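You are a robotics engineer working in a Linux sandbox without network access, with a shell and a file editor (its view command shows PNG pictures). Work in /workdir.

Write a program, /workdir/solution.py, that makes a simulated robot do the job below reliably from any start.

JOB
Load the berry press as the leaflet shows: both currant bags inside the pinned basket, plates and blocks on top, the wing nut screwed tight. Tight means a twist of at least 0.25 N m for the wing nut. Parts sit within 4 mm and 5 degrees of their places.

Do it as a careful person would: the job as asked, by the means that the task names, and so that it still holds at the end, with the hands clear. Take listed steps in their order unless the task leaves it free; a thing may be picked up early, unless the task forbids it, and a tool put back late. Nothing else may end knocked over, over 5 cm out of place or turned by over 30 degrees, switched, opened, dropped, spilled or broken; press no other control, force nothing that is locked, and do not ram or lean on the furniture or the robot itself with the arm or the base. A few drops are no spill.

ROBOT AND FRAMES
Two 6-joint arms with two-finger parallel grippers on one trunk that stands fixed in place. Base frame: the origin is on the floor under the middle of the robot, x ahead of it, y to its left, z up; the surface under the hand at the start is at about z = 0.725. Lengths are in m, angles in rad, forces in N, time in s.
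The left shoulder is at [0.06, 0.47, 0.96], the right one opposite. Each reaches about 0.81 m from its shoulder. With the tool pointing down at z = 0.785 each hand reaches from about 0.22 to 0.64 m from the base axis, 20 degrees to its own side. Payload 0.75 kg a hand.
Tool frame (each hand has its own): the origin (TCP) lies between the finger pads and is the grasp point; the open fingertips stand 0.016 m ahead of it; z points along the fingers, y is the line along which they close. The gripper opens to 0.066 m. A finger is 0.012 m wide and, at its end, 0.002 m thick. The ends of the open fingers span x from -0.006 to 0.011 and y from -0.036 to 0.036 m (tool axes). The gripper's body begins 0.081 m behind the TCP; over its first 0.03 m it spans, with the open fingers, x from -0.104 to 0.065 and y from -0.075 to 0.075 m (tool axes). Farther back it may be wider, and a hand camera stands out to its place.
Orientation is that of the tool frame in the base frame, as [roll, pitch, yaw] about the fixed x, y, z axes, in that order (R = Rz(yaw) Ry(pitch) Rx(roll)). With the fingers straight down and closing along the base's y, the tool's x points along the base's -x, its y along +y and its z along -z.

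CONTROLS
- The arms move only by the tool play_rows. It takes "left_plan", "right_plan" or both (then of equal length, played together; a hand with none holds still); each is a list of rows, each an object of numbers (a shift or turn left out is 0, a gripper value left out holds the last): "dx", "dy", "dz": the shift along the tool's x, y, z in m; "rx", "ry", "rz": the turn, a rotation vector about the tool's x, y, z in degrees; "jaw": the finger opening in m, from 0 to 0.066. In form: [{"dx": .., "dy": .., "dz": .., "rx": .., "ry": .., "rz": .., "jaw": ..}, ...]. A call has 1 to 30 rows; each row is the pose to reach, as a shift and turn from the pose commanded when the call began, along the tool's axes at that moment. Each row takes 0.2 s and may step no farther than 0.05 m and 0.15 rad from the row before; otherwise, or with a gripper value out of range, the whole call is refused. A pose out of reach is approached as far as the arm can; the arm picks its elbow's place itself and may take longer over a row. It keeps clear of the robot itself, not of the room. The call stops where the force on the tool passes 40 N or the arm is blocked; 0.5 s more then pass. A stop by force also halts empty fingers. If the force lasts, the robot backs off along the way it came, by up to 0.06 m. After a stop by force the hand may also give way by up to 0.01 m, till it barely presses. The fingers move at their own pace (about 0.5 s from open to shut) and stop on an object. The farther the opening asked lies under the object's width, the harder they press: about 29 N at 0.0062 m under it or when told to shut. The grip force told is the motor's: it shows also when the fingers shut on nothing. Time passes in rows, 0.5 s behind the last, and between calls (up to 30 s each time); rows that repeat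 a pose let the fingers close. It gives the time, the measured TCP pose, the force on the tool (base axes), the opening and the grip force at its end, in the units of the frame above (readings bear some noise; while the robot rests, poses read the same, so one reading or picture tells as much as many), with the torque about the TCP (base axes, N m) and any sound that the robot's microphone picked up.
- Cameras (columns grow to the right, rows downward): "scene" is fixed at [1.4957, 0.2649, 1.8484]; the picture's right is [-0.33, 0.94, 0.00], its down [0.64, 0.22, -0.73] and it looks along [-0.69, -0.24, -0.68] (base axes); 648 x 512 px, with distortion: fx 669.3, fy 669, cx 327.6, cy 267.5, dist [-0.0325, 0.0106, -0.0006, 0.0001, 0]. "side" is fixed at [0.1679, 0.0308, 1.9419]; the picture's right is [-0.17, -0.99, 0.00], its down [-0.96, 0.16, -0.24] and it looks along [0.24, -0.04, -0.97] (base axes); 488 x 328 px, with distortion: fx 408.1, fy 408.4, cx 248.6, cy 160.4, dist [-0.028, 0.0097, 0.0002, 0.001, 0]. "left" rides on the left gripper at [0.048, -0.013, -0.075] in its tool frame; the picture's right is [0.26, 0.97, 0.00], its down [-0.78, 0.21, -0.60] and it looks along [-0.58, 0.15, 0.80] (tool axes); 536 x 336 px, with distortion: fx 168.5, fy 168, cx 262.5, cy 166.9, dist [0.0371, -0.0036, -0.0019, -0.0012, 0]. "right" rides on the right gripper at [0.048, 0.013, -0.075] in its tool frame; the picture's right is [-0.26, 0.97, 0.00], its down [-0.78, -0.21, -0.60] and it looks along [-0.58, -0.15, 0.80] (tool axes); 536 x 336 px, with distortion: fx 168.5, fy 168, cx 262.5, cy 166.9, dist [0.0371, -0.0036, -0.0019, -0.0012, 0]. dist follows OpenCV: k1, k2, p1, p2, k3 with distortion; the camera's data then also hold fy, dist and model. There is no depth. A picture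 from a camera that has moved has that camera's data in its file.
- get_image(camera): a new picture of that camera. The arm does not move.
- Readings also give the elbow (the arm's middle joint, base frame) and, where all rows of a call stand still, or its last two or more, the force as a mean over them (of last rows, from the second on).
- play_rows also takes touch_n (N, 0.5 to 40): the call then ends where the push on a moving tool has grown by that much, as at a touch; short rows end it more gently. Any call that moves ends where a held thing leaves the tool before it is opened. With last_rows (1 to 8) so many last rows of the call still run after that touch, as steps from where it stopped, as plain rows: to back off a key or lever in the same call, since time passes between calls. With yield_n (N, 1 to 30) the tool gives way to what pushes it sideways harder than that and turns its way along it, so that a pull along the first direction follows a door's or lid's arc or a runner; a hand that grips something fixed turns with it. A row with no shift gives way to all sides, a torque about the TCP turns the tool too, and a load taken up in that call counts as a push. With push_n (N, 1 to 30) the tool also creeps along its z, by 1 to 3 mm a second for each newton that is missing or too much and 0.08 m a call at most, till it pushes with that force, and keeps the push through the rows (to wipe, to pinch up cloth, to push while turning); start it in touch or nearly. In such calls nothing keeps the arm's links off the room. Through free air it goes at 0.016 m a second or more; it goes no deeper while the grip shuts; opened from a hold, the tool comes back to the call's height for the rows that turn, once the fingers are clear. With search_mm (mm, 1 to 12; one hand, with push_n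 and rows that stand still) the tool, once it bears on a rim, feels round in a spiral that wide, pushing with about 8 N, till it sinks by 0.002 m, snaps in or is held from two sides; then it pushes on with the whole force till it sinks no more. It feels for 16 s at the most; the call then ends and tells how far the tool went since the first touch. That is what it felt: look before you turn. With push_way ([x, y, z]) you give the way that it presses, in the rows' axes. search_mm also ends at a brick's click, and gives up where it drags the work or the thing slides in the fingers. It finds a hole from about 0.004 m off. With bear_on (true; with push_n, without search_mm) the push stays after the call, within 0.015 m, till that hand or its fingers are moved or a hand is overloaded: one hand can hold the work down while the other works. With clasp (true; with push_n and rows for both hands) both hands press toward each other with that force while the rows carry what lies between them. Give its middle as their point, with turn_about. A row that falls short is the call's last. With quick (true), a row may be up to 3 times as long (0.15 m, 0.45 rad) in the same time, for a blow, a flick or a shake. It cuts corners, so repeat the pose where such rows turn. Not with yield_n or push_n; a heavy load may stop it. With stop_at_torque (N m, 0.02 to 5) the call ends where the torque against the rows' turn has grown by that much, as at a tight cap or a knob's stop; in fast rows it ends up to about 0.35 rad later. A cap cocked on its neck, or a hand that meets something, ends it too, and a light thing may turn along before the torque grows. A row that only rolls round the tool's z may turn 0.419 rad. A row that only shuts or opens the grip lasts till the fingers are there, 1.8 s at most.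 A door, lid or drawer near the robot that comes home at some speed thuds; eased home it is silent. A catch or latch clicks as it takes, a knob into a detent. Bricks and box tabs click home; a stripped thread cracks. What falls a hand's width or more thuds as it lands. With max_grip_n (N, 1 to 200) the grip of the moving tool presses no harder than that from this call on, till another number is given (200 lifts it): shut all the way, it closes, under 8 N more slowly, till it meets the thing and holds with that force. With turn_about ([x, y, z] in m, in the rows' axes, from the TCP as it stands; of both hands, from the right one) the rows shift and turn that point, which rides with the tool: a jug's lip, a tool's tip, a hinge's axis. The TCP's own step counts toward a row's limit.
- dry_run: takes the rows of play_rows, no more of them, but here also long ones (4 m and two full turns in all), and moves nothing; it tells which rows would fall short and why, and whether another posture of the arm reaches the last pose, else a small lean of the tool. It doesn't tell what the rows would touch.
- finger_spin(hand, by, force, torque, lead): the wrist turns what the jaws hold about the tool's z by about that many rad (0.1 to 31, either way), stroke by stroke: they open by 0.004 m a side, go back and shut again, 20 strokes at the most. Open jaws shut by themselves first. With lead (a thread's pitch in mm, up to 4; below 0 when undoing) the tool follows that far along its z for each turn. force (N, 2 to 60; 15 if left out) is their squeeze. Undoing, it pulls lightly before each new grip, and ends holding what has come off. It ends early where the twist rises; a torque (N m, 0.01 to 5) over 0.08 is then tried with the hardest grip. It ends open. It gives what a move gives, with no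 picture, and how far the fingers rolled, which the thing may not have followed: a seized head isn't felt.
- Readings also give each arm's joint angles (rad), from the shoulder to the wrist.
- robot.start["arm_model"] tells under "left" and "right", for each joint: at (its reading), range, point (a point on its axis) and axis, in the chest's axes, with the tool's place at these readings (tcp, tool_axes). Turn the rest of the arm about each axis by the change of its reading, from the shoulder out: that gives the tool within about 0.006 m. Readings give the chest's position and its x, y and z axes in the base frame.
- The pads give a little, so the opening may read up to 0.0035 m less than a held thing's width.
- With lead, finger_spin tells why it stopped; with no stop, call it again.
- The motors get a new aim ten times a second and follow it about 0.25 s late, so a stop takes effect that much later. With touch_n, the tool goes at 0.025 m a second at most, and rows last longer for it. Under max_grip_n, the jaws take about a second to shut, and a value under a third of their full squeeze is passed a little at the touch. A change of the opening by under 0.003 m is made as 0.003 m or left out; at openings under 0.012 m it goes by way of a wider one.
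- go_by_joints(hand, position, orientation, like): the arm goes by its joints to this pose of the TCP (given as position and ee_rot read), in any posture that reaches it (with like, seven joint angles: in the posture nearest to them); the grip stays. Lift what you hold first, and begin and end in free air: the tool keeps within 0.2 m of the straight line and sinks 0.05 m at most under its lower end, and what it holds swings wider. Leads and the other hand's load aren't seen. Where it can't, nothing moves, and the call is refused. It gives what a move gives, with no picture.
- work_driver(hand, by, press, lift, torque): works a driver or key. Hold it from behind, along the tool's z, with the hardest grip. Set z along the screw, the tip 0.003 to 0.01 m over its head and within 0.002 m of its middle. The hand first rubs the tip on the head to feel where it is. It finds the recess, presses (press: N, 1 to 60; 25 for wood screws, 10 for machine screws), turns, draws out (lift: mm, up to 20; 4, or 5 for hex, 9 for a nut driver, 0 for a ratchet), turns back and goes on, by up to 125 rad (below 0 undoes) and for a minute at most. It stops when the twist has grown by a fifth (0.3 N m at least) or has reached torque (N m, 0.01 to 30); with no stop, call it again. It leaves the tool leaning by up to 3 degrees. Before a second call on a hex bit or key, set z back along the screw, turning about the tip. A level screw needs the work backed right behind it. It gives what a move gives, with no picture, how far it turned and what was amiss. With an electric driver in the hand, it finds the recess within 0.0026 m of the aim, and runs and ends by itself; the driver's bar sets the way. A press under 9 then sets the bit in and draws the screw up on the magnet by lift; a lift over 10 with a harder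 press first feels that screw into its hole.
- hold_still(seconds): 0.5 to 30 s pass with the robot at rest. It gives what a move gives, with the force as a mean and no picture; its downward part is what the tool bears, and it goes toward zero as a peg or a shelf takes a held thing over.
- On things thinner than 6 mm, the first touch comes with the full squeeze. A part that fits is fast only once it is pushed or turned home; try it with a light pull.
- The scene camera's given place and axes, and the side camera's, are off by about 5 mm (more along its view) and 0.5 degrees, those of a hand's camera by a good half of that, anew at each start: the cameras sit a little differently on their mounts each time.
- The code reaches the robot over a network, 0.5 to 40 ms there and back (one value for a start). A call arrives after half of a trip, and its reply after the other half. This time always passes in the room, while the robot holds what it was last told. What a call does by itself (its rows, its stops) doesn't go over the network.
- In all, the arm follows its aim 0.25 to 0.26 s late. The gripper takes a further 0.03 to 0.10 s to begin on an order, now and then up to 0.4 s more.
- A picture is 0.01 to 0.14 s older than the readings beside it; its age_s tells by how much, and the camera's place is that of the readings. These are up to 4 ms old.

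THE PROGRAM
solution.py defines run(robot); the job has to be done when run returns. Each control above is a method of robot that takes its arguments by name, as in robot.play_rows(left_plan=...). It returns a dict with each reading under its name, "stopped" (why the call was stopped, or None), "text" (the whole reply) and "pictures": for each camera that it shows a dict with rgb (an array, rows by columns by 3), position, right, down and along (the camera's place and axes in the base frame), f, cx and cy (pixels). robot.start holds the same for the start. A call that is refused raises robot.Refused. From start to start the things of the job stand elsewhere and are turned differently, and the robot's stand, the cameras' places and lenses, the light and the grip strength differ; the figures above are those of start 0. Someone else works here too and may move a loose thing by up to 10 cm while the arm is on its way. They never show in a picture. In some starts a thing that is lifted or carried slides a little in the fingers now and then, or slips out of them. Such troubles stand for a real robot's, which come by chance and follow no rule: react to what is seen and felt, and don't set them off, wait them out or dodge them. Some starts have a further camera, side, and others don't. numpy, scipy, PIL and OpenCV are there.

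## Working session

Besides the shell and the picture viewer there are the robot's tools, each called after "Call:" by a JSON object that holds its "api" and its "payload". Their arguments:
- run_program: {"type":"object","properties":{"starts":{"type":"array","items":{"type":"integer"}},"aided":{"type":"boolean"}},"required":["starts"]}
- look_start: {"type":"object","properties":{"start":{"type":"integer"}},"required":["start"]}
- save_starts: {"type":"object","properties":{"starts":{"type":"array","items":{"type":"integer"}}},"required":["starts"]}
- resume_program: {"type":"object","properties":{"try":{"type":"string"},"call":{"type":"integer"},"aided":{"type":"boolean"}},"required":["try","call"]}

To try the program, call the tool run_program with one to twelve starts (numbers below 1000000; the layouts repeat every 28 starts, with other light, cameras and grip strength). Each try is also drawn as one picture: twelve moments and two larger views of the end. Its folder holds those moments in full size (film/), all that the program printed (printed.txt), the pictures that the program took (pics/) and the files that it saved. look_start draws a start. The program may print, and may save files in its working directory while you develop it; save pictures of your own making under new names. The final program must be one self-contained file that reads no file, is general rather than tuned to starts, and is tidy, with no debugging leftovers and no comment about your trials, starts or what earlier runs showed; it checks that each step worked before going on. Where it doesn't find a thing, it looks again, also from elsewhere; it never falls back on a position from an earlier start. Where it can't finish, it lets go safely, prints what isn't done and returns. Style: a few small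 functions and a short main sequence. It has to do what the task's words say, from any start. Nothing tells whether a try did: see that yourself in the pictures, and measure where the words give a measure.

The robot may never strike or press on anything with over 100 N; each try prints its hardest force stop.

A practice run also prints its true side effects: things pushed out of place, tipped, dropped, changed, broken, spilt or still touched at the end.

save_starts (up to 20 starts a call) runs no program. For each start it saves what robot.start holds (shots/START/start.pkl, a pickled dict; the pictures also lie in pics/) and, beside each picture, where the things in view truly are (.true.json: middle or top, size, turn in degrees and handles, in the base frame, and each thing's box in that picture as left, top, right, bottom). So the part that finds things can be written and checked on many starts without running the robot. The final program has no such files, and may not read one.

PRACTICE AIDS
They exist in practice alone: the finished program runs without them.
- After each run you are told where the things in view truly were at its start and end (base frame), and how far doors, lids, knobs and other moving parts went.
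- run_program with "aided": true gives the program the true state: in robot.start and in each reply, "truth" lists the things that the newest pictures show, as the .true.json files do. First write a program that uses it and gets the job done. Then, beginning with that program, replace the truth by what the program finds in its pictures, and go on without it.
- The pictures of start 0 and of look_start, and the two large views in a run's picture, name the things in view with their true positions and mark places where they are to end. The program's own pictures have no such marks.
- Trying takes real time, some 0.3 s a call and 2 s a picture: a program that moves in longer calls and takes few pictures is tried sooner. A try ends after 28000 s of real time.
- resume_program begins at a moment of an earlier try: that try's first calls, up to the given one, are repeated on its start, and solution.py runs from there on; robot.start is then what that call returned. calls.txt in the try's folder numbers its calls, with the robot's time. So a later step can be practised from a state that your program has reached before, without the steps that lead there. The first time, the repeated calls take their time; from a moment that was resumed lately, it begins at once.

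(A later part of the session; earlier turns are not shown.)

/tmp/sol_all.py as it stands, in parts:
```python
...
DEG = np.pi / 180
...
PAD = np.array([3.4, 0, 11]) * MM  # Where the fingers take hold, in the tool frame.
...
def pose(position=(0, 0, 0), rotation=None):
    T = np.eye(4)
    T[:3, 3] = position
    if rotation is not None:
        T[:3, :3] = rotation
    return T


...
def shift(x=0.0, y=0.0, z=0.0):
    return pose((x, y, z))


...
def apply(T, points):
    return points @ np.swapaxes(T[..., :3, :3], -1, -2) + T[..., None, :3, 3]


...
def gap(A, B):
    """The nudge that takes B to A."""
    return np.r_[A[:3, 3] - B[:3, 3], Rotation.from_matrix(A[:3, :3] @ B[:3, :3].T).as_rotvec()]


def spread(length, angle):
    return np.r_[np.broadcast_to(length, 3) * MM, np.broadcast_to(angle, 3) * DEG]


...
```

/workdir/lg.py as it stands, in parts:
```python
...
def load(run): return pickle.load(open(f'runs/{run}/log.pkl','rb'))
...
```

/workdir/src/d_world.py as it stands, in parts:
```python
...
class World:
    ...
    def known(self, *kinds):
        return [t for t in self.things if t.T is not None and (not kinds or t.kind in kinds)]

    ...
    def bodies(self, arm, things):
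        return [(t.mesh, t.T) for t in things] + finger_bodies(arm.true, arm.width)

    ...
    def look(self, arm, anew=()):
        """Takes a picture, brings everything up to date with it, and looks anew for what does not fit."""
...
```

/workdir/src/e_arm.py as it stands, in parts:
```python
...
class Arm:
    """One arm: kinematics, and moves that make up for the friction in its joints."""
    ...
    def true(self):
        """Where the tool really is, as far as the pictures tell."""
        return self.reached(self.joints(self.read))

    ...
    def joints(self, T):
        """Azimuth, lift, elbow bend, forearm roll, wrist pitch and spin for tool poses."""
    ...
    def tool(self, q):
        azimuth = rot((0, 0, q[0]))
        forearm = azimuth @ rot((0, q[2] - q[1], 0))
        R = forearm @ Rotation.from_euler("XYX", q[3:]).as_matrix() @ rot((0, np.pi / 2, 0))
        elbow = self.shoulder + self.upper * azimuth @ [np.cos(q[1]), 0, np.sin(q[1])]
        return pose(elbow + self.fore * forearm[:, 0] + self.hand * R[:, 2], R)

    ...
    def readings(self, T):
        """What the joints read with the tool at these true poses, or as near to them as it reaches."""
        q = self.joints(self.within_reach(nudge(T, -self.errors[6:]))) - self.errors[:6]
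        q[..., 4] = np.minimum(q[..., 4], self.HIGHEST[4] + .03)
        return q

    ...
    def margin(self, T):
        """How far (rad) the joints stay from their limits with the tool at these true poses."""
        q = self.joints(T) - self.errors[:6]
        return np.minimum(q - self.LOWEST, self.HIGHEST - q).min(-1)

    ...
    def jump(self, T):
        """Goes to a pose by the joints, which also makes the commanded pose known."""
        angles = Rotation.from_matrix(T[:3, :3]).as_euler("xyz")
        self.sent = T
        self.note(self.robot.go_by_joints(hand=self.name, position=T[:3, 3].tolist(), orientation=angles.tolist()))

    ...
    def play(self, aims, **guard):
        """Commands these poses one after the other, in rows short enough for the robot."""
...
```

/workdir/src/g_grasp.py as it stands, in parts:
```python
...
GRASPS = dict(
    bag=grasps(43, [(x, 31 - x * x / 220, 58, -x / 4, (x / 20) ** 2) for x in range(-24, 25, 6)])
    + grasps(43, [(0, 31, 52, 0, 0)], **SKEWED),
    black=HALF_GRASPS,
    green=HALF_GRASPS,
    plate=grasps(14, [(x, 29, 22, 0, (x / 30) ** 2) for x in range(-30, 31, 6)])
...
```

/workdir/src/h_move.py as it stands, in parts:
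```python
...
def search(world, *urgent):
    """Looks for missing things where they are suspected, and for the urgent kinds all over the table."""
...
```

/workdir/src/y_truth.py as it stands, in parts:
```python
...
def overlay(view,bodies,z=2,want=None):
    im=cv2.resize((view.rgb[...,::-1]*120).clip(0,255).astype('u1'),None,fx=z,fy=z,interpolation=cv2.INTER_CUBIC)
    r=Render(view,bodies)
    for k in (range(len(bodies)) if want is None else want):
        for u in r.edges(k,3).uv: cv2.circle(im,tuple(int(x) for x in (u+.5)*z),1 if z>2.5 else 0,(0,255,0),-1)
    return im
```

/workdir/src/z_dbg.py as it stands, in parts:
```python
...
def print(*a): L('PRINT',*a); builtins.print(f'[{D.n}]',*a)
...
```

Call:
{"api": "run_program", "payload": {"starts": [242,270,298,326], "aided": true}}

```text
start 242: the program ran to its end; ended at 1898 s after 1193 calls; force stops 0; side effects: none; picture: runs/034_start242/film.png
truly, at the start (base frame, m): berry press middle [0.488, -0.092, 0.812], turned -101.0 degrees; black-banded basket half middle [0.556, 0.358, 0.775], turned 102.0 degrees; green-banded basket half middle [0.422, 0.138, 0.775], turned 8.0 degrees; currant bag middle [0.516, -0.3, 0.761], turned 7.0 degrees; pressing plate middle [0.745, -0.404, 0.742], turned 143.0 degrees; pressing block middle [0.297, -0.239, 0.737], turned 18.0 degrees; locking pin middle [0.58, 0.141, 0.733], turned 37.0 degrees; currant bag middle [0.301, -0.072, 0.761], turned -95.0 degrees; pressing plate middle [0.587, -0.422, 0.742], turned 117.0 degrees; pressing block middle [0.373, -0.4, 0.737], turned -125.0 degrees; locking pin middle [0.332, 0.292, 0.733], turned -19.0 degrees; wing nut middle [0.265, 0.175, 0.745], turned -46.0 degrees; pin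 holder middle [0.391, 0.285, 0.742], turned 1.0 degrees; leaflet middle [0.775, -0.072, 0.858], turned -79.0 degrees
truly, at the end (base frame, m): berry press middle [0.386, -0.014, 0.812], turned -111.0 degrees; black-banded basket half middle [0.421, -0.027, 0.809], turned -111.0 degrees; green-banded basket half middle [0.367, -0.007, 0.809], turned 69.0 degrees; currant bag middle [0.424, -0.028, 0.795], turned -111.0 degrees; pressing plate middle [0.364, -0.008, 0.848], turned 68.0 degrees; pressing block middle [0.4, 0.003, 0.871], turned 73.0 degrees; locking pin middle [0.422, 0.054, 0.848], turned 10.0 degrees; currant bag middle [0.363, -0.005, 0.795], turned 70.0 degrees; pressing plate middle [0.425, -0.027, 0.848], turned -111.0 degrees; pressing block middle [0.387, -0.038, 0.871], turned 72.0 degrees; locking pin middle [0.366, -0.089, 0.848], turned 65.0 degrees; wing nut middle [0.395, -0.017, 0.902], turned 108.0 degrees; pin holder middle [0.395, 0.284, 0.742], turned 0.0 degrees
[39] Trying again: the press is not where it was

start 270: the program ran to its end; ended at 1775 s after 1121 calls; force stops 0; side effects: none; picture: runs/034_start270/film.png
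truly, at the start (base frame, m): berry press middle [0.488, -0.092, 0.812], turned -101.0 degrees; black-banded basket half middle [0.556, 0.358, 0.775], turned 102.0 degrees; green-banded basket half middle [0.422, 0.138, 0.775], turned 8.0 degrees; currant bag middle [0.516, -0.3, 0.761], turned 7.0 degrees; pressing plate middle [0.745, -0.404, 0.742], turned 143.0 degrees; pressing block middle [0.297, -0.239, 0.737], turned 18.0 degrees; locking pin middle [0.58, 0.141, 0.733], turned 37.0 degrees; currant bag middle [0.301, -0.072, 0.761], turned -95.0 degrees; pressing plate middle [0.587, -0.422, 0.742], turned 117.0 degrees; pressing block middle [0.373, -0.4, 0.737], turned -125.0 degrees; locking pin middle [0.332, 0.292, 0.733], turned -19.0 degrees; wing nut middle [0.265, 0.175, 0.745], turned -46.0 degrees; pin holder middle [0.391, 0.285, 0.742], turned 1.0 degrees
truly, at the end (base frame, m): berry press middle [0.373, -0.015, 0.812], turned -97.0 degrees; black-banded basket half middle [0.411, -0.018, 0.809], turned -97.0 degrees; green-banded basket half middle [0.354, -0.012, 0.809], turned 83.0 degrees; currant bag middle [0.415, -0.019, 0.795], turned -99.0 degrees; pressing plate middle [0.352, -0.011, 0.848], turned 82.0 degrees; pressing block middle [0.379, -0.036, 0.871], turned 84.0 degrees; locking pin middle [0.392, 0.061, 0.848], turned 18.0 degrees; currant bag middle [0.349, -0.012, 0.795], turned 84.0 degrees; pressing plate middle [0.415, -0.019, 0.848], turned -98.0 degrees; pressing block middle [0.384, 0.006, 0.871], turned 83.0 degrees; locking pin middle [0.373, -0.091, 0.848], turned 18.0 degrees; wing nut middle [0.382, -0.016, 0.902], turned 81.0 degrees; pin holder middle [0.391, 0.285, 0.742], turned 1.0 degrees
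[119] Trying again: the pin is not where it was

start 298: the program ran to its end; ended at 1801 s after 1117 calls; force stops 0; side effects: none; picture: runs/034_start298/film.png
truly, at the start (base frame, m): berry press middle [0.488, -0.091, 0.812], turned -101.0 degrees; black-banded basket half middle [0.556, 0.358, 0.775], turned 102.0 degrees; green-banded basket half middle [0.422, 0.138, 0.775], turned 8.0 degrees; currant bag middle [0.516, -0.3, 0.761], turned 7.0 degrees; pressing plate middle [0.745, -0.404, 0.742], turned 143.0 degrees; pressing block middle [0.297, -0.239, 0.737], turned 18.0 degrees; locking pin middle [0.58, 0.141, 0.733], turned 37.0 degrees; currant bag middle [0.301, -0.072, 0.761], turned -95.0 degrees; pressing plate middle [0.587, -0.422, 0.742], turned 117.0 degrees; pressing block middle [0.373, -0.4, 0.737], turned -124.0 degrees; locking pin middle [0.332, 0.292, 0.733], turned -19.0 degrees; wing nut middle [0.265, 0.175, 0.745], turned -45.0 degrees; pin holder middle [0.391, 0.285, 0.742], turned 1.0 degrees
truly, at the end (base frame, m): berry press middle [0.38, -0.015, 0.812], turned -99.0 degrees; black-banded basket half middle [0.418, -0.021, 0.809], turned -100.0 degrees; green-banded basket half middle [0.362, -0.011, 0.809], turned 81.0 degrees; currant bag middle [0.358, -0.012, 0.795], turned 82.0 degrees; pressing plate middle [0.36, -0.01, 0.848], turned 80.0 degrees; pressing block middle [0.388, -0.036, 0.871], turned 80.0 degrees; locking pin middle [0.403, 0.059, 0.848], turned 14.0 degrees; currant bag middle [0.422, -0.022, 0.795], turned -99.0 degrees; pressing plate middle [0.422, -0.021, 0.848], turned -100.0 degrees; pressing block middle [0.391, 0.005, 0.871], turned 79.0 degrees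; locking pin middle [0.377, -0.091, 0.848], turned 46.0 degrees; wing nut middle [0.389, -0.017, 0.902], turned 64.0 degrees; pin holder middle [0.393, 0.285, 0.742], turned 1.0 degrees
[118] Trying again: the pin is not where it was

start 326: the program ran to its end; ended at 1733 s after 1106 calls; force stops 0; side effects: none; picture: runs/034_start326/film.png
truly, at the start (base frame, m): berry press middle [0.488, -0.092, 0.812], turned -101.0 degrees; black-banded basket half middle [0.556, 0.358, 0.775], turned 102.0 degrees; green-banded basket half middle [0.422, 0.138, 0.775], turned 8.0 degrees; currant bag middle [0.516, -0.3, 0.761], turned 7.0 degrees; pressing plate middle [0.745, -0.404, 0.742], turned 143.0 degrees; pressing block middle [0.297, -0.239, 0.737], turned 18.0 degrees; locking pin middle [0.58, 0.141, 0.733], turned 37.0 degrees; currant bag middle [0.301, -0.072, 0.761], turned -95.0 degrees; pressing plate middle [0.587, -0.422, 0.742], turned 117.0 degrees; pressing block middle [0.373, -0.4, 0.737], turned -125.0 degrees; locking pin middle [0.332, 0.292, 0.733], turned -19.0 degrees; wing nut middle [0.265, 0.175, 0.745], turned -46.0 degrees; pin holder middle [0.391, 0.285, 0.742], turned 1.0 degrees
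truly, at the end (base frame, m): berry press middle [0.387, -0.018, 0.812], turned -103.0 degrees; black-banded basket half middle [0.424, -0.025, 0.809], turned -103.0 degrees; green-banded basket half middle [0.369, -0.012, 0.809], turned 77.0 degrees; currant bag middle [0.365, -0.012, 0.795], turned 77.0 degrees; pressing plate middle [0.367, -0.012, 0.848], turned 77.0 degrees; pressing block middle [0.4, 0.001, 0.871], turned 77.0 degrees; locking pin middle [0.414, 0.056, 0.848], turned 12.0 degrees; currant bag middle [0.427, -0.026, 0.795], turned -103.0 degrees; pressing plate middle [0.427, -0.025, 0.848], turned -103.0 degrees; pressing block middle [0.393, -0.039, 0.871], turned 78.0 degrees; locking pin middle [0.379, -0.093, 0.848], turned 43.0 degrees; wing nut middle [0.396, -0.02, 0.902], turned 79.0 degrees; pin holder middle [0.393, 0.284, 0.742], turned 0.0 degrees
```

```bash
cd /workdir; for s in 242 270 298 326; do echo == $s; grep -A4 '>> take.*plate right' runs/034_start$s/log.txt | grep -E 'take|miss' | cut -c1-260; done; echo; python - <<'E'
import glob,re,numpy as np
for f in sorted(glob.glob('runs/034_*/log.txt')):
    L=open(f).read().split('\n'); out=[]
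    for i,l in enumerate(L):
        if l.startswith('>> take'):
            m=[x for x in L[i:i+6] if 'line miss' in x]
            if m: out.append(l.split()[3][:3]+l.split()[4][0]+re.search(r'\(\S+ \S+ \S+',m[0]).group(0)+')')
    print(f,*out)
E
```

```text
== 242
>> take c409 plate right cost 0.6 seat (0, 0) contact [12. 29. 22.] toolz [-0.34, 0.0, -0.94] spare 0.016 rough False
   line miss (0.5 -0.1 2.3 -0.0 -0.1 0.0) q [ 0.27  0.55  1.17 -0.48  0.91 -1.51] want-q [ 0.01 -0.22  0.06 -0.02 -0.2   0.14] sent-q [ 0.11  0.15 -0.84 -0.05 -0.4   0.28] err [-1.3  0.  -0.3  2.7  0.6 -1.3] (0.1 -0.2 -0.1 -0.0 -0.0 -0.0) F [-11.  -3.   3.]
>> take c443 plate right cost 3.6 seat None contact [ 0. 29. 25.] toolz [-0.64, -0.14, -0.76] spare 0.016 rough True
   line miss (0.5 0.5 0.3 0.2 -0.3 0.0) q [ 0.24  0.21  0.63 -0.73  0.67 -1.86] want-q [ 0.01 -0.1  -0.24  0.19  0.45 -0.36] sent-q [ 0.12  0.5  -0.86  0.01  0.16 -0.35] err [-1.3  0.  -0.3  2.7  0.6 -1.3] (0.1 -0.4 -0.6 0.1 -0.1 0.0) F [-5. -1.  3.]
>> take c467 plate right cost 0.7 seat (1, 0) contact [-18.  29.  22.] toolz [0.26, 0.0, -0.97] spare 0.016 rough False
   line miss (1.5 -1.3 2.0 -0.2 -0.1 -0.2) q [ 0.04  0.31  0.65  0.22  1.28 -1.82] want-q [ 0.06  0.01  0.47  0.25 -0.26 -0.31] sent-q [ 0.18  0.59  0.49  0.27 -0.51 -0.46] err [-1.3  0.  -0.2  2.7  0.6 -1.3] (0.5 -0.4 -0.6 -0.1 -0.0 -0.0) F [ 4. -0.  4.]
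== 270
>> take c357 plate right cost 0.7 seat (0, 0) contact [18. 29. 22.] toolz [-0.26, 0.0, -0.97] spare 0.016 rough False
   line miss (0.2 1.5 1.0 0.4 -0.3 0.1) q [ 0.24  0.55  1.16 -0.36  0.91  1.53] want-q [-0.05 -0.25 -0.25 -0.27  0.4   0.09] sent-q [ 0.05  0.25 -0.06 -0.32  0.15  0.26] err [-1.2  0.  -0.2  2.5  0.4 -1.4] (0.7 -0.0 -1.4 0.0 0.2 -0.1) F [3. 1. 3.]
>> take c389 plate right cost 3.6 seat None contact [ 0. 29. 25.] toolz [-0.64, -0.14, -0.76] spare 0.016 rough True
   line miss (-0.3 -1.2 0.2 0.1 0.1 -0.1) q [ 0.24  0.22  0.63 -0.72  0.68 -1.87] want-q [ 0.13 -0.16 -0.25 -0.14  0.11  0.09] sent-q [ 0.27  0.37 -0.99 -0.36 -0.14  0.36] err [-1.2  0.  -0.2  2.6  0.4 -1.5] (-0.3 -0.4 -1.1 0.0 0.1 0.0) F [-15.  -4.   6.]
>> take c413 plate right cost 0.7 seat (1, 0) contact [-18.  29.  22.] toolz [0.26, 0.0, -0.97] spare 0.016 rough False
   line miss (0.6 0.1 1.1 -0.2 -0.1 -0.2) q [ 0.04  0.31  0.67  0.22  1.26 -1.79] want-q [-0.07 -0.1   0.05  0.17  0.02 -0.3 ] sent-q [ 0.09  0.3  -0.16  0.33 -0.07 -0.51] err [-1.2  0.  -0.2  2.6  0.4 -1.5] (0.2 0.2 -0.4 0.0 -0.0 -0.0) F [ 2. -0.  2.]
== 298
>> take c353 plate right cost 0.7 seat (0, 0) contact [18. 29. 22.] toolz [-0.26, 0.0, -0.97] spare 0.016 rough False
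   line miss (1.9 -0.5 2.0 -0.0 -0.4 -0.1) q [ 0.25  0.55  1.15 -0.37  0.92 -1.6 ] want-q [ 0.06 -0.11  0.2   0.14  0.02 -0.13] sent-q [ 0.1   0.31  0.08  0.03 -0.13 -0.08] err [-1.2 -0.  -0.4  2.7  0.4 -1.5] (0.6 -0.3 -0.9 -0.0 0.1 -0.1) F [4. 0. 3.]
>> take c387 plate right cost 3.6 seat None contact [ 0. 29. 25.] toolz [-0.64, -0.14, -0.76] spare 0.016 rough True
   line miss (-1.0 -0.6 -1.1 0.0 0.2 -0.0) q [ 0.24  0.21  0.62 -0.72  0.68 -1.88] want-q [ 0.05 -0.11 -0.38  0.01  0.12 -0.06] sent-q [-0.02  0.25 -1.24  0.01 -0.07 -0.05] err [-1.3 -0.  -0.4  2.7  0.5 -1.5] (0.5 -0.2 -1.1 0.0 -0.0 0.0) F [-16.  -5.   6.]
>> take c413 plate right cost 0.7 seat (1, 0) contact [-18.  29.  22.] toolz [0.26, 0.0, -0.97] spare 0.016 rough False
   line miss (-0.9 -0.5 -1.2 0.1 -0.1 0.2) q [ 0.04  0.31  0.66  0.22  1.27 -1.82] want-q [ 0.07 -0.11 -0.5  -0.09  0.34  0.43] sent-q [ 0.16  0.24 -0.53  0.21  0.09  0.03] err [-1.3 -0.  -0.4  2.7  0.5 -1.5] (0.4 -0.5 -0.5 0.0 0.0 -0.0) F [-16.  -1.   4.]
== 326
>> take c341 plate right cost 0.7 seat (0, 0) contact [18. 29. 22.] toolz [-0.26, 0.0, -0.97] spare 0.016 rough False
   line miss (0.6 0.5 0.8 0.1 -0.1 0.0) q [ 0.24  0.55  1.15 -0.37  0.92  1.53] want-q [-0.   -0.05  0.09 -0.12 -0.    0.11] sent-q [ 0.11  0.37  0.19 -0.35 -0.31  0.28] err [-1.2  0.1 -0.2  2.8  0.5 -1.5] (0.7 -0.1 -1.2 0.0 0.1 -0.1) F [3. 1. 2.]
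>> take c374 plate right cost 3.7 seat None contact [ 0. 29. 25.] toolz [-0.64, -0.14, -0.76] spare 0.016 rough True
   line miss (-0.4 0.0 0.6 0.1 0.1 -0.0) q [ 0.24  0.22  0.63 -0.72  0.68 -1.87] want-q [ 0.03 -0.16 -0.13 -0.33 -0.05  0.24] sent-q [-0.15  0.43 -0.74 -0.56 -0.47  0.53] err [-1.3  0.1 -0.2  2.8  0.5 -1.6] (-0.3 -0.3 -1.3 -0.0 0.0 -0.0) F [-16.  -4.   5.]
>> take c400 plate right cost 0.7 seat (1, 0) contact [-18.  29.  22.] toolz [0.26, 0.0, -0.97] spare 0.016 rough False
   line miss (-0.0 0.6 -1.3 -0.0 -0.1 0.2) q [ 0.05  0.29  0.64  0.22  1.28 -1.82] want-q [-0.07  0.05 -0.16  0.02  0.3   0.16] sent-q [ 0.06  0.62 -0.28  0.17 -0.03  0.01] err [-1.3  0.1 -0.2  2.7  0.5 -1.5] (0.1 -0.4 -0.7 -0.1 0.0 -0.0) F [ 9. -0.  3.]

runs/034_start242/log.txt bagr(0.2 -0.3 -0.4) prer(-0.5 -0.5 1.1) prel(0.7 -0.6 -2.4) prel(-0.3 1.6 -2.1) bagr(-0.1 0.2 -0.3) bagr(-0.5 0.1 -2.7) blal(0.5 -1.1 0.8) grel(1.1 -0.5 2.0) pinl(0.2 -0.1 0.5) pinl(1.3 0.2 1.6) pinl(1.4 -2.1 2.9) pinl(1.4 -0.1 0.9) plar(0.5 -0.1 2.3) plar(0.5 0.5 0.3) plar(1.5 -1.3 2.0) blor(1.8 0.0 1.2) blor(-0.4 0.4 0.3) nutl(1.2 -0.4 0.7)
runs/034_start270/log.txt bagr(-0.6 -0.6 -0.6) prer(-0.1 0.4 0.9) bagr(0.2 0.4 -0.2) bagr(0.5 -0.3 -0.9) blal(0.3 0.6 0.7) grel(0.3 0.1 1.0) pinl(-0.2 -0.3 0.8) pinl(0.2 -0.4 2.6) pinl(-0.3 -0.2 0.0) pinl(-1.0 2.3 3.2) pinl(-0.6 -0.3 1.5) plar(0.2 1.5 1.0) plar(-0.3 -1.2 0.2) plar(0.6 0.1 1.1) blor(0.4 1.2 1.0) blor(2.3 -0.8 1.6) nutl(0.3 -0.3 0.5)
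runs/034_start298/log.txt bagr(0.6 -0.8 -0.3) prer(-0.6 -0.5 -1.0) bagr(1.6 0.6 1.0) bagr(-0.2 1.0 0.6) blal(-0.5 -0.7 0.6) grel(0.6 -0.1 1.2) pinl(-0.1 -0.8 0.7) pinl(1.4 1.2 2.7) pinl(0.8 -1.8 2.5) pinl(1.0 -0.3 1.0) plar(1.9 -0.5 2.0) plar(-1.0 -0.6 -1.1) plar(-0.9 -0.5 -1.2) blor(0.1 0.9 0.3) blor(-0.2 -0.5 0.9) nutl(-0.0 -0.3 -0.2)
runs/034_start326/log.txt bagr(-0.1 -0.1 0.1) prer(-0.4 -0.1 0.3) bagr(0.9 -0.6 0.4) bagr(-1.1 -0.7 0.6) blal(0.3 -0.0 -1.0) grel(0.1 0.2 1.1) pinl(-1.0 1.0 -0.1) pinl(0.5 0.9 1.0) pinl(-0.1 -0.9 2.1) pinl(0.1 -0.3 -0.2) plar(0.6 0.5 0.8) plar(-0.4 0.0 0.6) plar(-0.0 0.6 -1.3) blor(1.4 -0.8 2.2) blor(1.3 0.9 0.5) nutl(0.5 -2.1 1.6)
```

```bash
cd /workdir; cp v/a.png v/fail242.png; grep -A5 '>> take c443' runs/034_start242/log.txt | cut -c1-200; python - <<'E'
import glob,json,numpy as np,cv2
fs=sorted(glob.glob('runs/034_start242/pics/*right.png'))
sel=[]
for f in fs:
    j=json.load(open(f[:-3]+'json'))
    if j['position'][0]>.6 and j['position'][1]<-.3 and j['position'][2]<.97: print(f[-14:],np.round(j['position'],3),np.round(j['along'],2)); sel.append(f)
ims=[]
for f in sel[-6:]:
    im=cv2.imread(f); cv2.putText(im,f[-14:-4],(5,20),0,.6,(0,255,255),2); ims.append(im)
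while len(ims)<6: ims.append(0*ims[0])
cv2.imwrite('v/a.png',np.vstack([np.hstack(ims[i:i+3]) for i in range(0,6,3)]))
E
```

```text
>> take c443 plate right cost 3.6 seat None contact [ 0. 29. 25.] toolz [-0.64, -0.14, -0.76] spare 0.016 rough True
179 c446 539s r [ 738 -403   80] w30.0 pla:0.54
180 c448 540s r [ 740 -403   49] w30.0 pla:0.44
   line miss (0.5 0.5 0.3 0.2 -0.3 0.0) q [ 0.24  0.21  0.63 -0.73  0.67 -1.86] want-q [ 0.01 -0.1  -0.24  0.19  0.45 -0.36] sent-q [ 0.12  0.5  -0.86  0.01  0.16 -0.35] err [-1.3  0.  -0.3  2.7  0.6 
181 c452 543s r [ 740 -400   58] w13.4 *pla:0.43 hand (0.8 -2.6 -4.0 3.2 -0.3 -0.6)
>> lower c452 
/491_right.png [ 0.629 -0.384  0.949] [ 0.82 -0.17 -0.55]
/494_right.png [ 0.716 -0.401  0.894] [ 0.21  0.16 -0.97]
/496_right.png [ 0.718 -0.4    0.864] [ 0.22  0.16 -0.96]
/500_right.png [ 0.718 -0.399  0.872] [ 0.22  0.15 -0.96]
/519_right.png [ 0.624 -0.468  0.866] [-0.02  0.75 -0.66]
/521_right.png [ 0.626 -0.468  0.838] [-0.02  0.75 -0.66]
/525_right.png [ 0.624 -0.467  0.845] [-0.03  0.75 -0.66]
```

View /workdir/v/a.png

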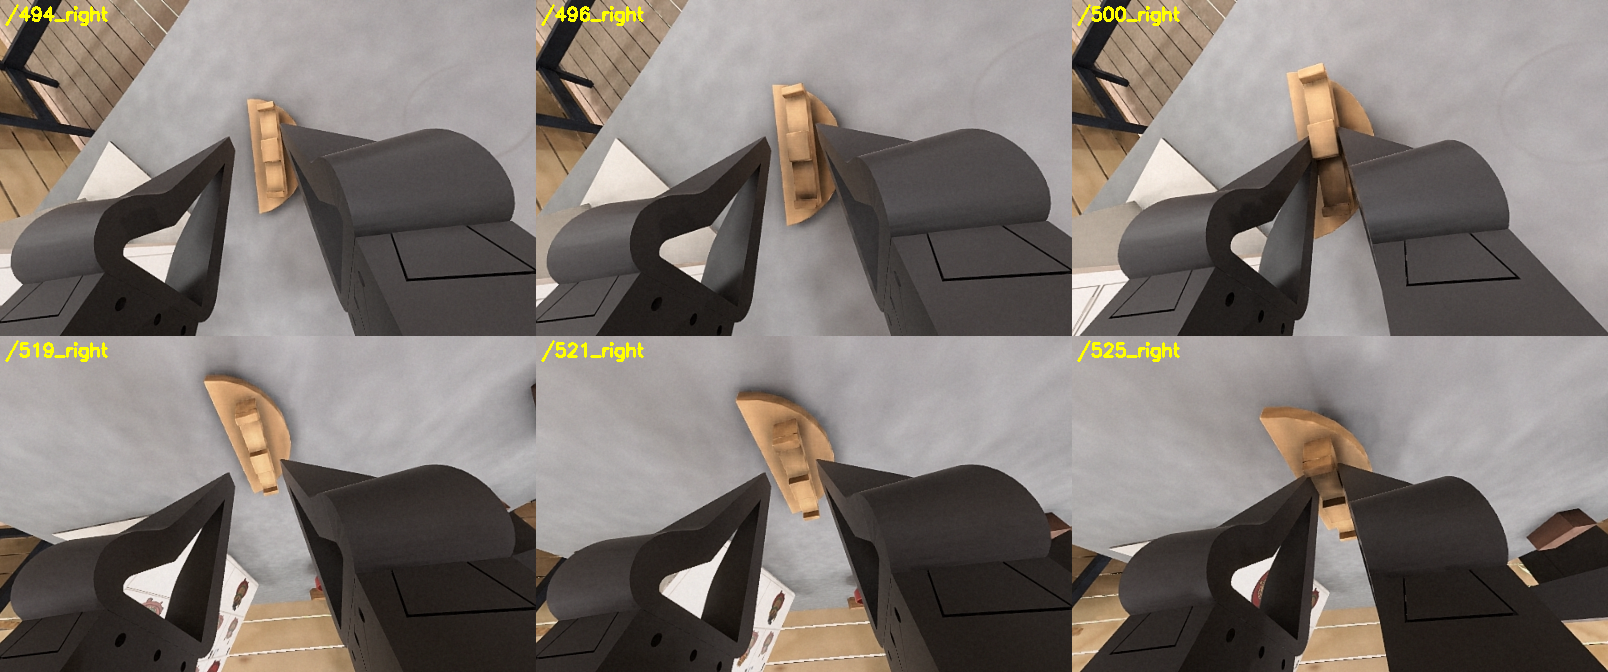

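```bash
cd /workdir; sed -n 395,500p runs/033_start242/calls.txt | awk '{printf "%s:%s:%s ", $1,$2,substr($4,1,1)}'; cat > solution.py <<'E'
import numpy as np
def run(robot):
    s=robot.start
    print({k:v for k,v in s.items() if k.startswith('right')})
    r=robot.get_image(camera='right'); r=robot.get_image(camera='scene')
    print([t for t in r.get('truth',[]) if 'plate' in str(t)])
    r=robot.hold_still(seconds=1); print(r['right_position'],r['right_wrist_force'])
E
```

```text
395:752.8:p 396:752.8:g 397:756.9:p 398:756.9:g 399:763.8:p 400:765.2:p 401:765.2:g 402:772.2:p 403:772.2:g 404:779.7:p 405:781.3:p 406:781.3:g 407:783.0:p 408:783.0:g 409:784.0:p 410:785.6:p 411:787.4:p 412:794.3:p 413:795.9:p 414:802.4:p 415:802.4:g 416:808.9:p 417:808.9:g 418:816.4:p 419:822.7:p 420:822.8:g 421:830.9:p 422:832.4:p 423:832.5:g 424:834.2:p 425:834.2:g 426:835.6:p 427:837.0:p 428:838.7:p 429:845.5:p 430:847.0:p 431:853.5:p 432:853.6:g 433:860.1:p 434:860.2:g 435:867.7:p 436:874.0:p 437:874.0:g 438:880.4:p 439:880.4:g 440:882.1:p 441:882.1:g 442:883.5:p 443:884.9:p 444:886.6:p 445:893.2:p 446:899.6:p 447:899.7:g 448:906.2:p 449:906.3:g 450:913.8:p 451:920.1:p 452:920.1:g 453:926.7:p 454:926.7:g 455:928.4:p 456:928.4:g 457:930.0:p 458:931.4:p 459:933.2:p 460:939.7:p 461:946.2:p 462:946.2:g 463:952.8:p 464:952.8:g 465:960.4:p 466:966.7:p 467:966.7:g 468:974.8:p 469:976.1:p 470:976.2:g 471:977.9:p 472:977.9:g 473:979.5:p 474:980.9:p 475:982.6:p 476:989.4:p 477:990.7:p 478:997.2:p 479:997.2:g 480:1003.8:p 481:1003.8:g 482:1011.3:p 483:1017.6:p 484:1017.7:g 485:1024.0:p 486:1024.0:g 487:1025.7:p 488:1025.7:g 489:1027.1:p 490:1028.5:p 491:1030.2:p 492:1036.8:p 493:1043.3:p 494:1043.3:g 495:1049.9:p 496:1049.9:g 497:1057.5:p 498:1063.8:p 499:1063.8:g 500:1071.9:p 
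```

Call:
{"api": "resume_program", "payload": {"try": "033_start242", "call": 505, "aided": true}}

```text
start 242: the program ran to its end; ended at 1078 s after 3 calls; force stops 0; side effects: none; picture: runs/035_start242/film.png
truly, at the start (base frame, m): berry press middle [0.488, -0.092, 0.812], turned -101.0 degrees; black-banded basket half middle [0.556, 0.358, 0.775], turned 102.0 degrees; green-banded basket half middle [0.422, 0.138, 0.775], turned 8.0 degrees; currant bag middle [0.516, -0.3, 0.761], turned 7.0 degrees; pressing plate middle [0.745, -0.404, 0.742], turned 143.0 degrees; pressing block middle [0.297, -0.239, 0.737], turned 18.0 degrees; locking pin middle [0.58, 0.141, 0.733], turned 37.0 degrees; currant bag middle [0.301, -0.072, 0.761], turned -95.0 degrees; pressing plate middle [0.587, -0.422, 0.742], turned 117.0 degrees; pressing block middle [0.373, -0.4, 0.737], turned -125.0 degrees; locking pin middle [0.332, 0.292, 0.733], turned -19.0 degrees; wing nut middle [0.265, 0.175, 0.745], turned -46.0 degrees; pin holder middle [0.391, 0.285, 0.742], turned 1.0 degrees; leaflet middle [0.775, -0.072, 0.858], turned -79.0 degrees
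truly, at the end (base frame, m): berry press middle [0.385, -0.012, 0.812], turned -103.0 degrees; black-banded basket half middle [0.422, -0.019, 0.809], turned -103.0 degrees; green-banded basket half middle [0.366, -0.007, 0.809], turned 77.0 degrees; currant bag middle [0.425, -0.02, 0.795], turned -103.0 degrees; pressing plate middle [0.745, -0.404, 0.742], turned 143.0 degrees; pressing block middle [0.297, -0.239, 0.737], turned 18.0 degrees; locking pin middle [0.411, 0.062, 0.848], turned 11.0 degrees; currant bag middle [0.361, -0.007, 0.795], turned 78.0 degrees; pressing plate middle [0.364, -0.007, 0.848], turned 77.0 degrees; pressing block middle [0.373, -0.4, 0.737], turned -125.0 degrees; locking pin middle [0.377, -0.087, 0.848], turned 43.0 degrees; wing nut middle [0.265, 0.175, 0.745], turned -46.0 degrees; enamel jug middle [0.829, -0.639, 0.785], turned -120.0 degrees; leaflet middle [0.775, -0.072, 0.858], turned -79.0 degrees; pin holder middle [0.392, 0.285, 0.742], turned 1.0 degrees
{'right_position': [0.7327, -0.3839, 0.7636], 'right_ee_rot': [3.14, -0.817, -0.625], 'right_wrist_force': [-15.7, -4.2, 5.4], 'right_ft_torque': [-0.04, 0.16, -0.17], 'right_width': 0.03, 'right_grasp_force': 0.0, 'right_joint angles': [0.3, 1.208, 0.0, 0.738, -0.887, 0.852, -1.724], 'right_elbow': [0.348, -0.3811, 1.0111], "right joints allow a turn about the tool's z of": [4.712, -1.222]}
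[{'name': 'pressing plate', 'centre': [0.745, -0.404, 0.742], 'size': [0.11, 0.048, 0.034], 'yaw': 143.0, 'tilt': 0, 'foot_top_z': [0.725, 0.759]}, {'name': 'pressing plate', 'centre': [0.364, -0.007, 0.848], 'size': [0.11, 0.048, 0.034], 'yaw': 77.0, 'tilt': 0, 'foot_top_z': [0.831, 0.865]}]
[0.733, -0.3839, 0.7638] [-14.8, -3.7, 4.9]
```

```bash
cd /workdir; ls runs/035_start242 runs/035_start242/pics | head -20; ls runs/035_start242/pics | wc -l; ls runs/035_start242/pics | tail; cat dev/rep.py
```

```text
runs/035_start242:
calls.txt
film
film.png
pics
printed.txt
solution.py

runs/035_start242/pics:
560_right.json
560_right.png
561_scene.json
561_scene.png
4
560_right.json
560_right.png
561_scene.json
561_scene.png
from lib import *
exec(open('/workdir/src/z_dbg.py').read().split('def freeze')[0].split('_look=World.look')[0].replace("def print(*a)","def _p(*a)"))
exec('def freeze'+open('/workdir/src/z_dbg.py').read().split('def freeze')[1].split('def traced')[0])
class Fake: pass
START=pickle.load(open('/workdir/shots/0/start.pkl','rb'))
def load(run,n):
    """World just before look n; returns W, arm, anew, truth"""
    d=pickle.load(open(f'/workdir/runs/{run}/dbg/{n:03d}.pkl','rb'))
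    rb=Fake(); rb.start=START; A=[Arm(rb,h) for h in('left','right')]; W=World(rb,A); thaw(W,d['state'])
    arm=[a for a in A if a.name==d['arm']][0]
    rb.get_image=lambda camera:dict(pictures={camera:d['pic']})
    D.truth=d['truth']
    for a in A:
        if not a.greys and hasattr(a,'grey'): a.greys=list(greys_of(run,a.name))
    return W,arm,[W.things[i] for i in d['anew']],true_things(d['truth'] or [])
def trace_identify(W,TT):
    ident=W.identify
    def identify(*a):
        f=ident(*a)
        if f.T is not None:
            m=apply(f.T,SHAPES[f.kind].middle[None])[0]; d=min([(norm((apply(P,SHAPES[k].middle[None])[0]-m)[:2]),k) for k,P,_ in TT] or [(0,'')])
            print('   id',f.kind,m[:2].round(3),round(f.score,2),round(f.gain),f.whole,'near',d[1],round(d[0]*1000))
        return f
    W.identify=identify
def crop(view,bodies,centre,radius,z=4):
    part=view.window(centre,radius); return overlay(part,bodies,z)
def chain(run,n0,n1,each):
    """replays looks n0..n1 with the present code; load is set as in the recorded states"""
    W,arm,anew,TT=load(run,n0)
    for n in range(n0,n1+1):
        W2,a2,anew,TT=load(run,n); arm=[a for a in W.arms if a.name==a2.name][0]
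        arm.read,arm.width,arm.robot=a2.read,a2.width,a2.robot
        if a2.load and not arm.load:
            arm.load=W.things[W2.things.index(a2.load)]; each('grip',W,arm,a2,TT)
        if not a2.load and arm.load: W.loosen(arm.load,arm.load.T,spread(1.5,2)); arm.load=None
        v=W.look(arm,[W.things[W2.things.index(t)] for t in anew]); each(n,W,arm,v,TT)
def truth_of(t,TT):
    c=[(T,tt) for k,T,tt in TT if k==t.kind]
    return min(c,key=lambda T:norm((T[0]-t.T)[:3,3])) if c else (None,None)

_G={}
def greys_of(run,name):
    if (run,name) not in _G:
        G=[]
        for n in (range(1,8) if name=='left' else range(8,15)):
            d=pickle.load(open(f'/workdir/runs/{run}/dbg/{n:03d}.pkl','rb')); G.append(View(d['pic'],G).grey)
        _G[run,name]=G*3
    return _G[run,name]
```

```bash
cd /workdir; python - <<'E'
import cv2,numpy as np
a=cv2.imread('runs/035_start242/pics/560_right.png'); b=cv2.imread('runs/035_start242/pics/561_scene.png')
a=cv2.resize(a[:220,120:400],None,fx=3,fy=3,interpolation=cv2.INTER_CUBIC)
print(b.shape); b=cv2.resize(b[:,:],None,fx=660/512,fy=660/512,interpolation=cv2.INTER_CUBIC)
cv2.imwrite('v/a.png',np.hstack([a,b[:660]]))
E
cat src/[a-k]_*.py > solution.py; cat > dev/t1.py <<'E'
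from rep import *
import json
run='034_start242'
W,arm,anew,TT=load(run,180)
j=json.load(open('runs/035_start242/pics/560_right.json')); j['rgb']=cv2.imread('runs/035_start242/pics/560_right.png')[...,::-1].copy()
arm.robot.get_image=lambda camera:dict(pictures={camera:j})
arm.read=pose([0.7327, -0.3839, 0.7636],Rotation.from_euler('xyz',[3.14,-.817,-.625]).as_matrix())
pl=min(W.known('plate'),key=lambda t:-t.T[0,3])
print('before',(inv(pl.T)@arm.true@pose(PAD))[:3].round(4))
for k in range(3):
    v=W.look(arm); print(pl.fit,'after',(inv(pl.T)@arm.true@pose(PAD))[:3].round(4))
print(arm.errors/np.r_[[DEG]*6,spread(1,1)],arm.joints(arm.read))
cv2.imwrite('v/b.png',overlay(v,W.bodies(arm,W.known()),3)[:660,300:1300])
E
./py dev/t1.py
```

```text
(512, 648, 3)
before [[-0.71  0.   -0.71  0.01]
 [ 0.    1.   -0.    0.03]
 [ 0.71 -0.01 -0.71  0.03]]
0.49884558471852036 after [[-0.71 -0.   -0.71  0.01]
 [ 0.01  1.   -0.01  0.03]
 [ 0.71 -0.01 -0.71  0.03]]
0.49562380494165215 after [[-0.71 -0.   -0.71  0.01]
 [ 0.01  1.   -0.01  0.03]
 [ 0.71 -0.01 -0.71  0.03]]
0.49487745837075264 after [[-0.71 -0.   -0.71  0.01]
 [ 0.01  1.   -0.01  0.03]
 [ 0.71 -0.01 -0.71  0.03]]
[-1.35 -0.   -0.27  2.75  0.59 -1.33  0.17 -0.46 -1.16  0.15 -0.17  0.  ] [ 0.3   0.17  0.54 -0.89  0.85 -1.72]
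```

View /workdir/v/a.png

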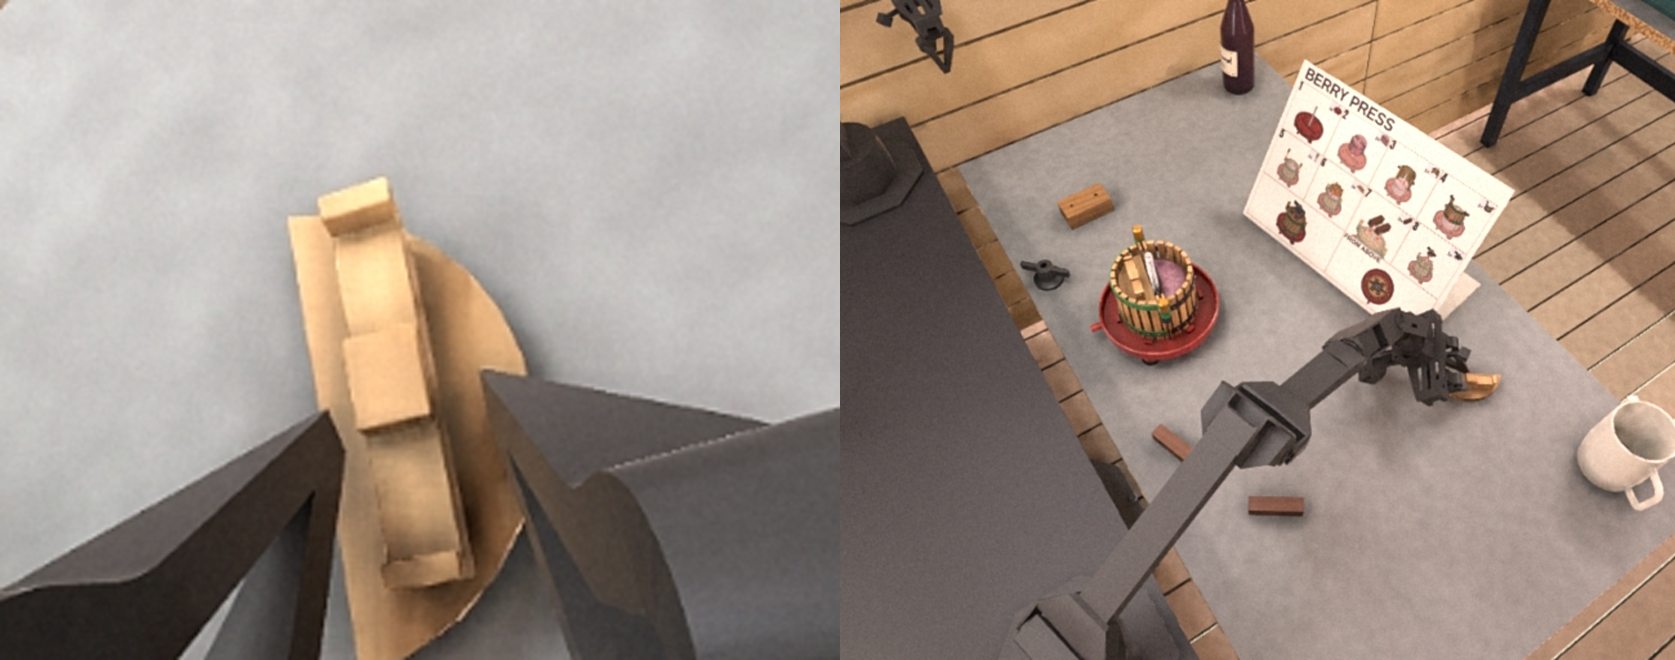

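```bash
cd /workdir; cat >> dev/t1.py <<'E'
np.set_printoptions(precision=3)
print((inv(pl.T)@arm.true@pose(PAD))[:3,3]*1000, arm.lag/DEG)
for g in GRASPS['plate']:
    G=shift(z=-.0015)@pl.T@g.tool; e=gap(arm.true,G)
    if norm(e[3:])<.03 and norm(e[:3])<.012: print(apply(g.tool,PAD[None])*1000,e/spread(1,1),arm.readings(G),(arm.readings(G)-arm.joints(arm.read))/DEG,arm.margin(G))
import glob
for s in (242,270,298,326):
  for f in sorted(glob.glob(f'runs/034_start{s}/dbg/*.pkl'))[20::20]:
    a=pickle.load(open(f,'rb'))['state']['arms'][1]; print(s,f[-7:-4],(a['lag'][:,1:3]/DEG).round(2).ravel())
E
./py dev/t1.py | tail -55
```

```text
[-1.35 -0.   -0.27  2.75  0.59 -1.33  0.17 -0.46 -1.16  0.15 -0.17  0.  ] [ 0.3   0.17  0.54 -0.89  0.85 -1.72]
[ 8.617 31.208 28.232] [[-0.133  0.492 -0.616 -0.175 -0.289 -0.198]
 [ 0.143  2.542  0.007  0.123  0.04   0.01 ]]
[[ 0. 29. 22.]] [-8.191  3.479  7.758  0.552 -0.274  0.093] [ 0.292  0.093  0.419 -0.86   0.889 -1.781] [-0.42  -4.247 -7.177  1.573  2.156 -3.321] 0.09421419091227273
[[ 6. 29. 22.]] [-3.451 -0.2    7.757  0.552 -0.274  0.093] [ 0.301  0.119  0.473 -0.878  0.876 -1.748] [ 0.05  -2.768 -4.109  0.547  1.398 -1.439] 0.1472690480339437
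[[12. 29. 22.]] [ 1.289 -3.879  7.755  0.552 -0.274  0.093] [ 0.309  0.141  0.52  -0.894  0.865 -1.718] [ 0.526 -1.457 -1.382 -0.4    0.781  0.313] 0.19451929498369186
242 021 [ 0.29 -0.98  2.65  0.06]
242 041 [ 0.28 -0.73  2.37 -0.  ]
242 061 [ 0.36 -0.95  2.35 -0.05]
242 081 [ 0.4  -0.92  2.39 -0.01]
242 101 [ 0.4  -0.92  2.39 -0.01]
242 121 [ 0.4  -0.92  2.39 -0.01]
242 141 [ 0.4  -0.92  2.39 -0.01]
242 161 [ 0.4  -0.92  2.39 -0.01]
242 181 [ 0.49 -0.62  2.66  0.16]
242 201 [ 0.5  -0.75  2.51 -0.02]
242 221 [ 0.35 -0.69  2.48 -0.23]
242 241 [ 0.35 -0.69  2.23 -0.43]
242 261 [ 0.35 -0.69  2.05 -0.55]
270 021 [ 0.34 -0.78  2.58  0.03]
270 041 [ 0.23 -0.71  2.35  0.05]
270 061 [ 0.55 -0.86  2.66  0.04]
270 081 [ 0.55 -0.86  2.36 -0.  ]
270 101 [ 0.55 -0.86  2.36 -0.  ]
270 121 [ 0.55 -0.86  2.36 -0.  ]
270 141 [ 0.55 -0.86  2.36 -0.  ]
270 161 [ 0.44 -0.74  2.49 -0.05]
270 181 [ 0.26 -0.88  2.39 -0.24]
270 201 [ 0.2  -0.68  2.6  -0.02]
270 221 [ 0.2  -0.68  2.57  0.11]
270 241 [ 0.2  -0.68  2.42 -0.2 ]
298 021 [ 0.39 -0.9   2.5   0.19]
298 041 [ 0.38 -0.84  2.31  0.1 ]
298 061 [ 0.51 -0.93  2.58  0.06]
298 081 [ 0.51 -0.93  2.26 -0.04]
298 101 [ 0.51 -0.93  2.26 -0.04]
298 121 [ 0.51 -0.93  2.26 -0.04]
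298 141 [ 0.51 -0.93  2.26 -0.04]
298 161 [ 0.29 -0.86  2.45  0.01]
298 181 [ 0.3  -0.82  2.53 -0.18]
298 201 [ 0.1  -0.89  2.67  0.2 ]
298 221 [ 0.1  -0.89  2.32 -0.21]
298 241 [ 0.1  -0.89  2.21 -0.55]
326 021 [ 0.3  -0.86  2.61  0.04]
326 041 [ 0.37 -0.73  2.37 -0.01]
326 061 [ 0.44 -0.85  2.48 -0.21]
326 081 [ 0.44 -0.85  2.23 -0.17]
326 101 [ 0.44 -0.85  2.23 -0.17]
326 121 [ 0.44 -0.85  2.23 -0.17]
326 141 [ 0.39 -0.86  2.23 -0.17]
326 161 [ 0.49 -0.59  2.56 -0.26]
326 181 [ 0.3  -0.58  2.46 -0.14]
326 201 [ 0.32 -0.77  2.56  0.04]
326 221 [ 0.32 -0.77  2.37 -0.3 ]
326 241 [ 0.32 -0.77  2.05 -0.55]
```

```bash
cd /workdir; cat src/[a-k]_*.py > solution.py; cat >> solution.py <<'E'
def run(robot):
    np.set_printoptions(suppress=True,precision=3,linewidth=200)
    arm=Arm(robot,'right'); print('start',arm.joints(arm.read))
    # where is the commanded pose? go up, and back by a jump
    r0=arm.read.copy(); arm.sent=r0.copy()
    for dz in (-.002,-.004,-.006,-.008):
        arm.jaw=.03; arm.play([shift(z=dz)@r0]*2); print(dz,gap(arm.read,r0)/spread(1,1),arm.joints(arm.read),arm.reply['right_wrist_force'])
    arm.play([shift(z=.06)@r0]*2); print(gap(arm.read,r0)/spread(1,1))
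    q=arm.joints(shift(z=.1)@r0); arm.jump(arm.tool(q)); T0=arm.sent.copy(); R0=arm.read.copy(); print('jump',(arm.joints(arm.read)-q)/DEG)
    for b in (.5,.45,.4,.35,.3,.25,.2,.1):
        p=q.copy(); p[2]=b; p[1]=q[1]+(b-q[2])/2; arm.play([arm.tool(p)]*3); print(b,arm.joints(arm.read),(arm.joints(arm.read)-p)/DEG,arm.reply['text'][:100].replace('\n',' '))
    arm.play([shift(x=.03)@arm.sent]*3); print(arm.joints(arm.read),arm.reply['text'][:300])
    arm.play([T0]*3); print('back',gap(arm.read,R0)/spread(1,1))
    arm.jump(T0); print('jump',gap(arm.read,R0)/spread(1,1))
E
```

```text
(no output)
```

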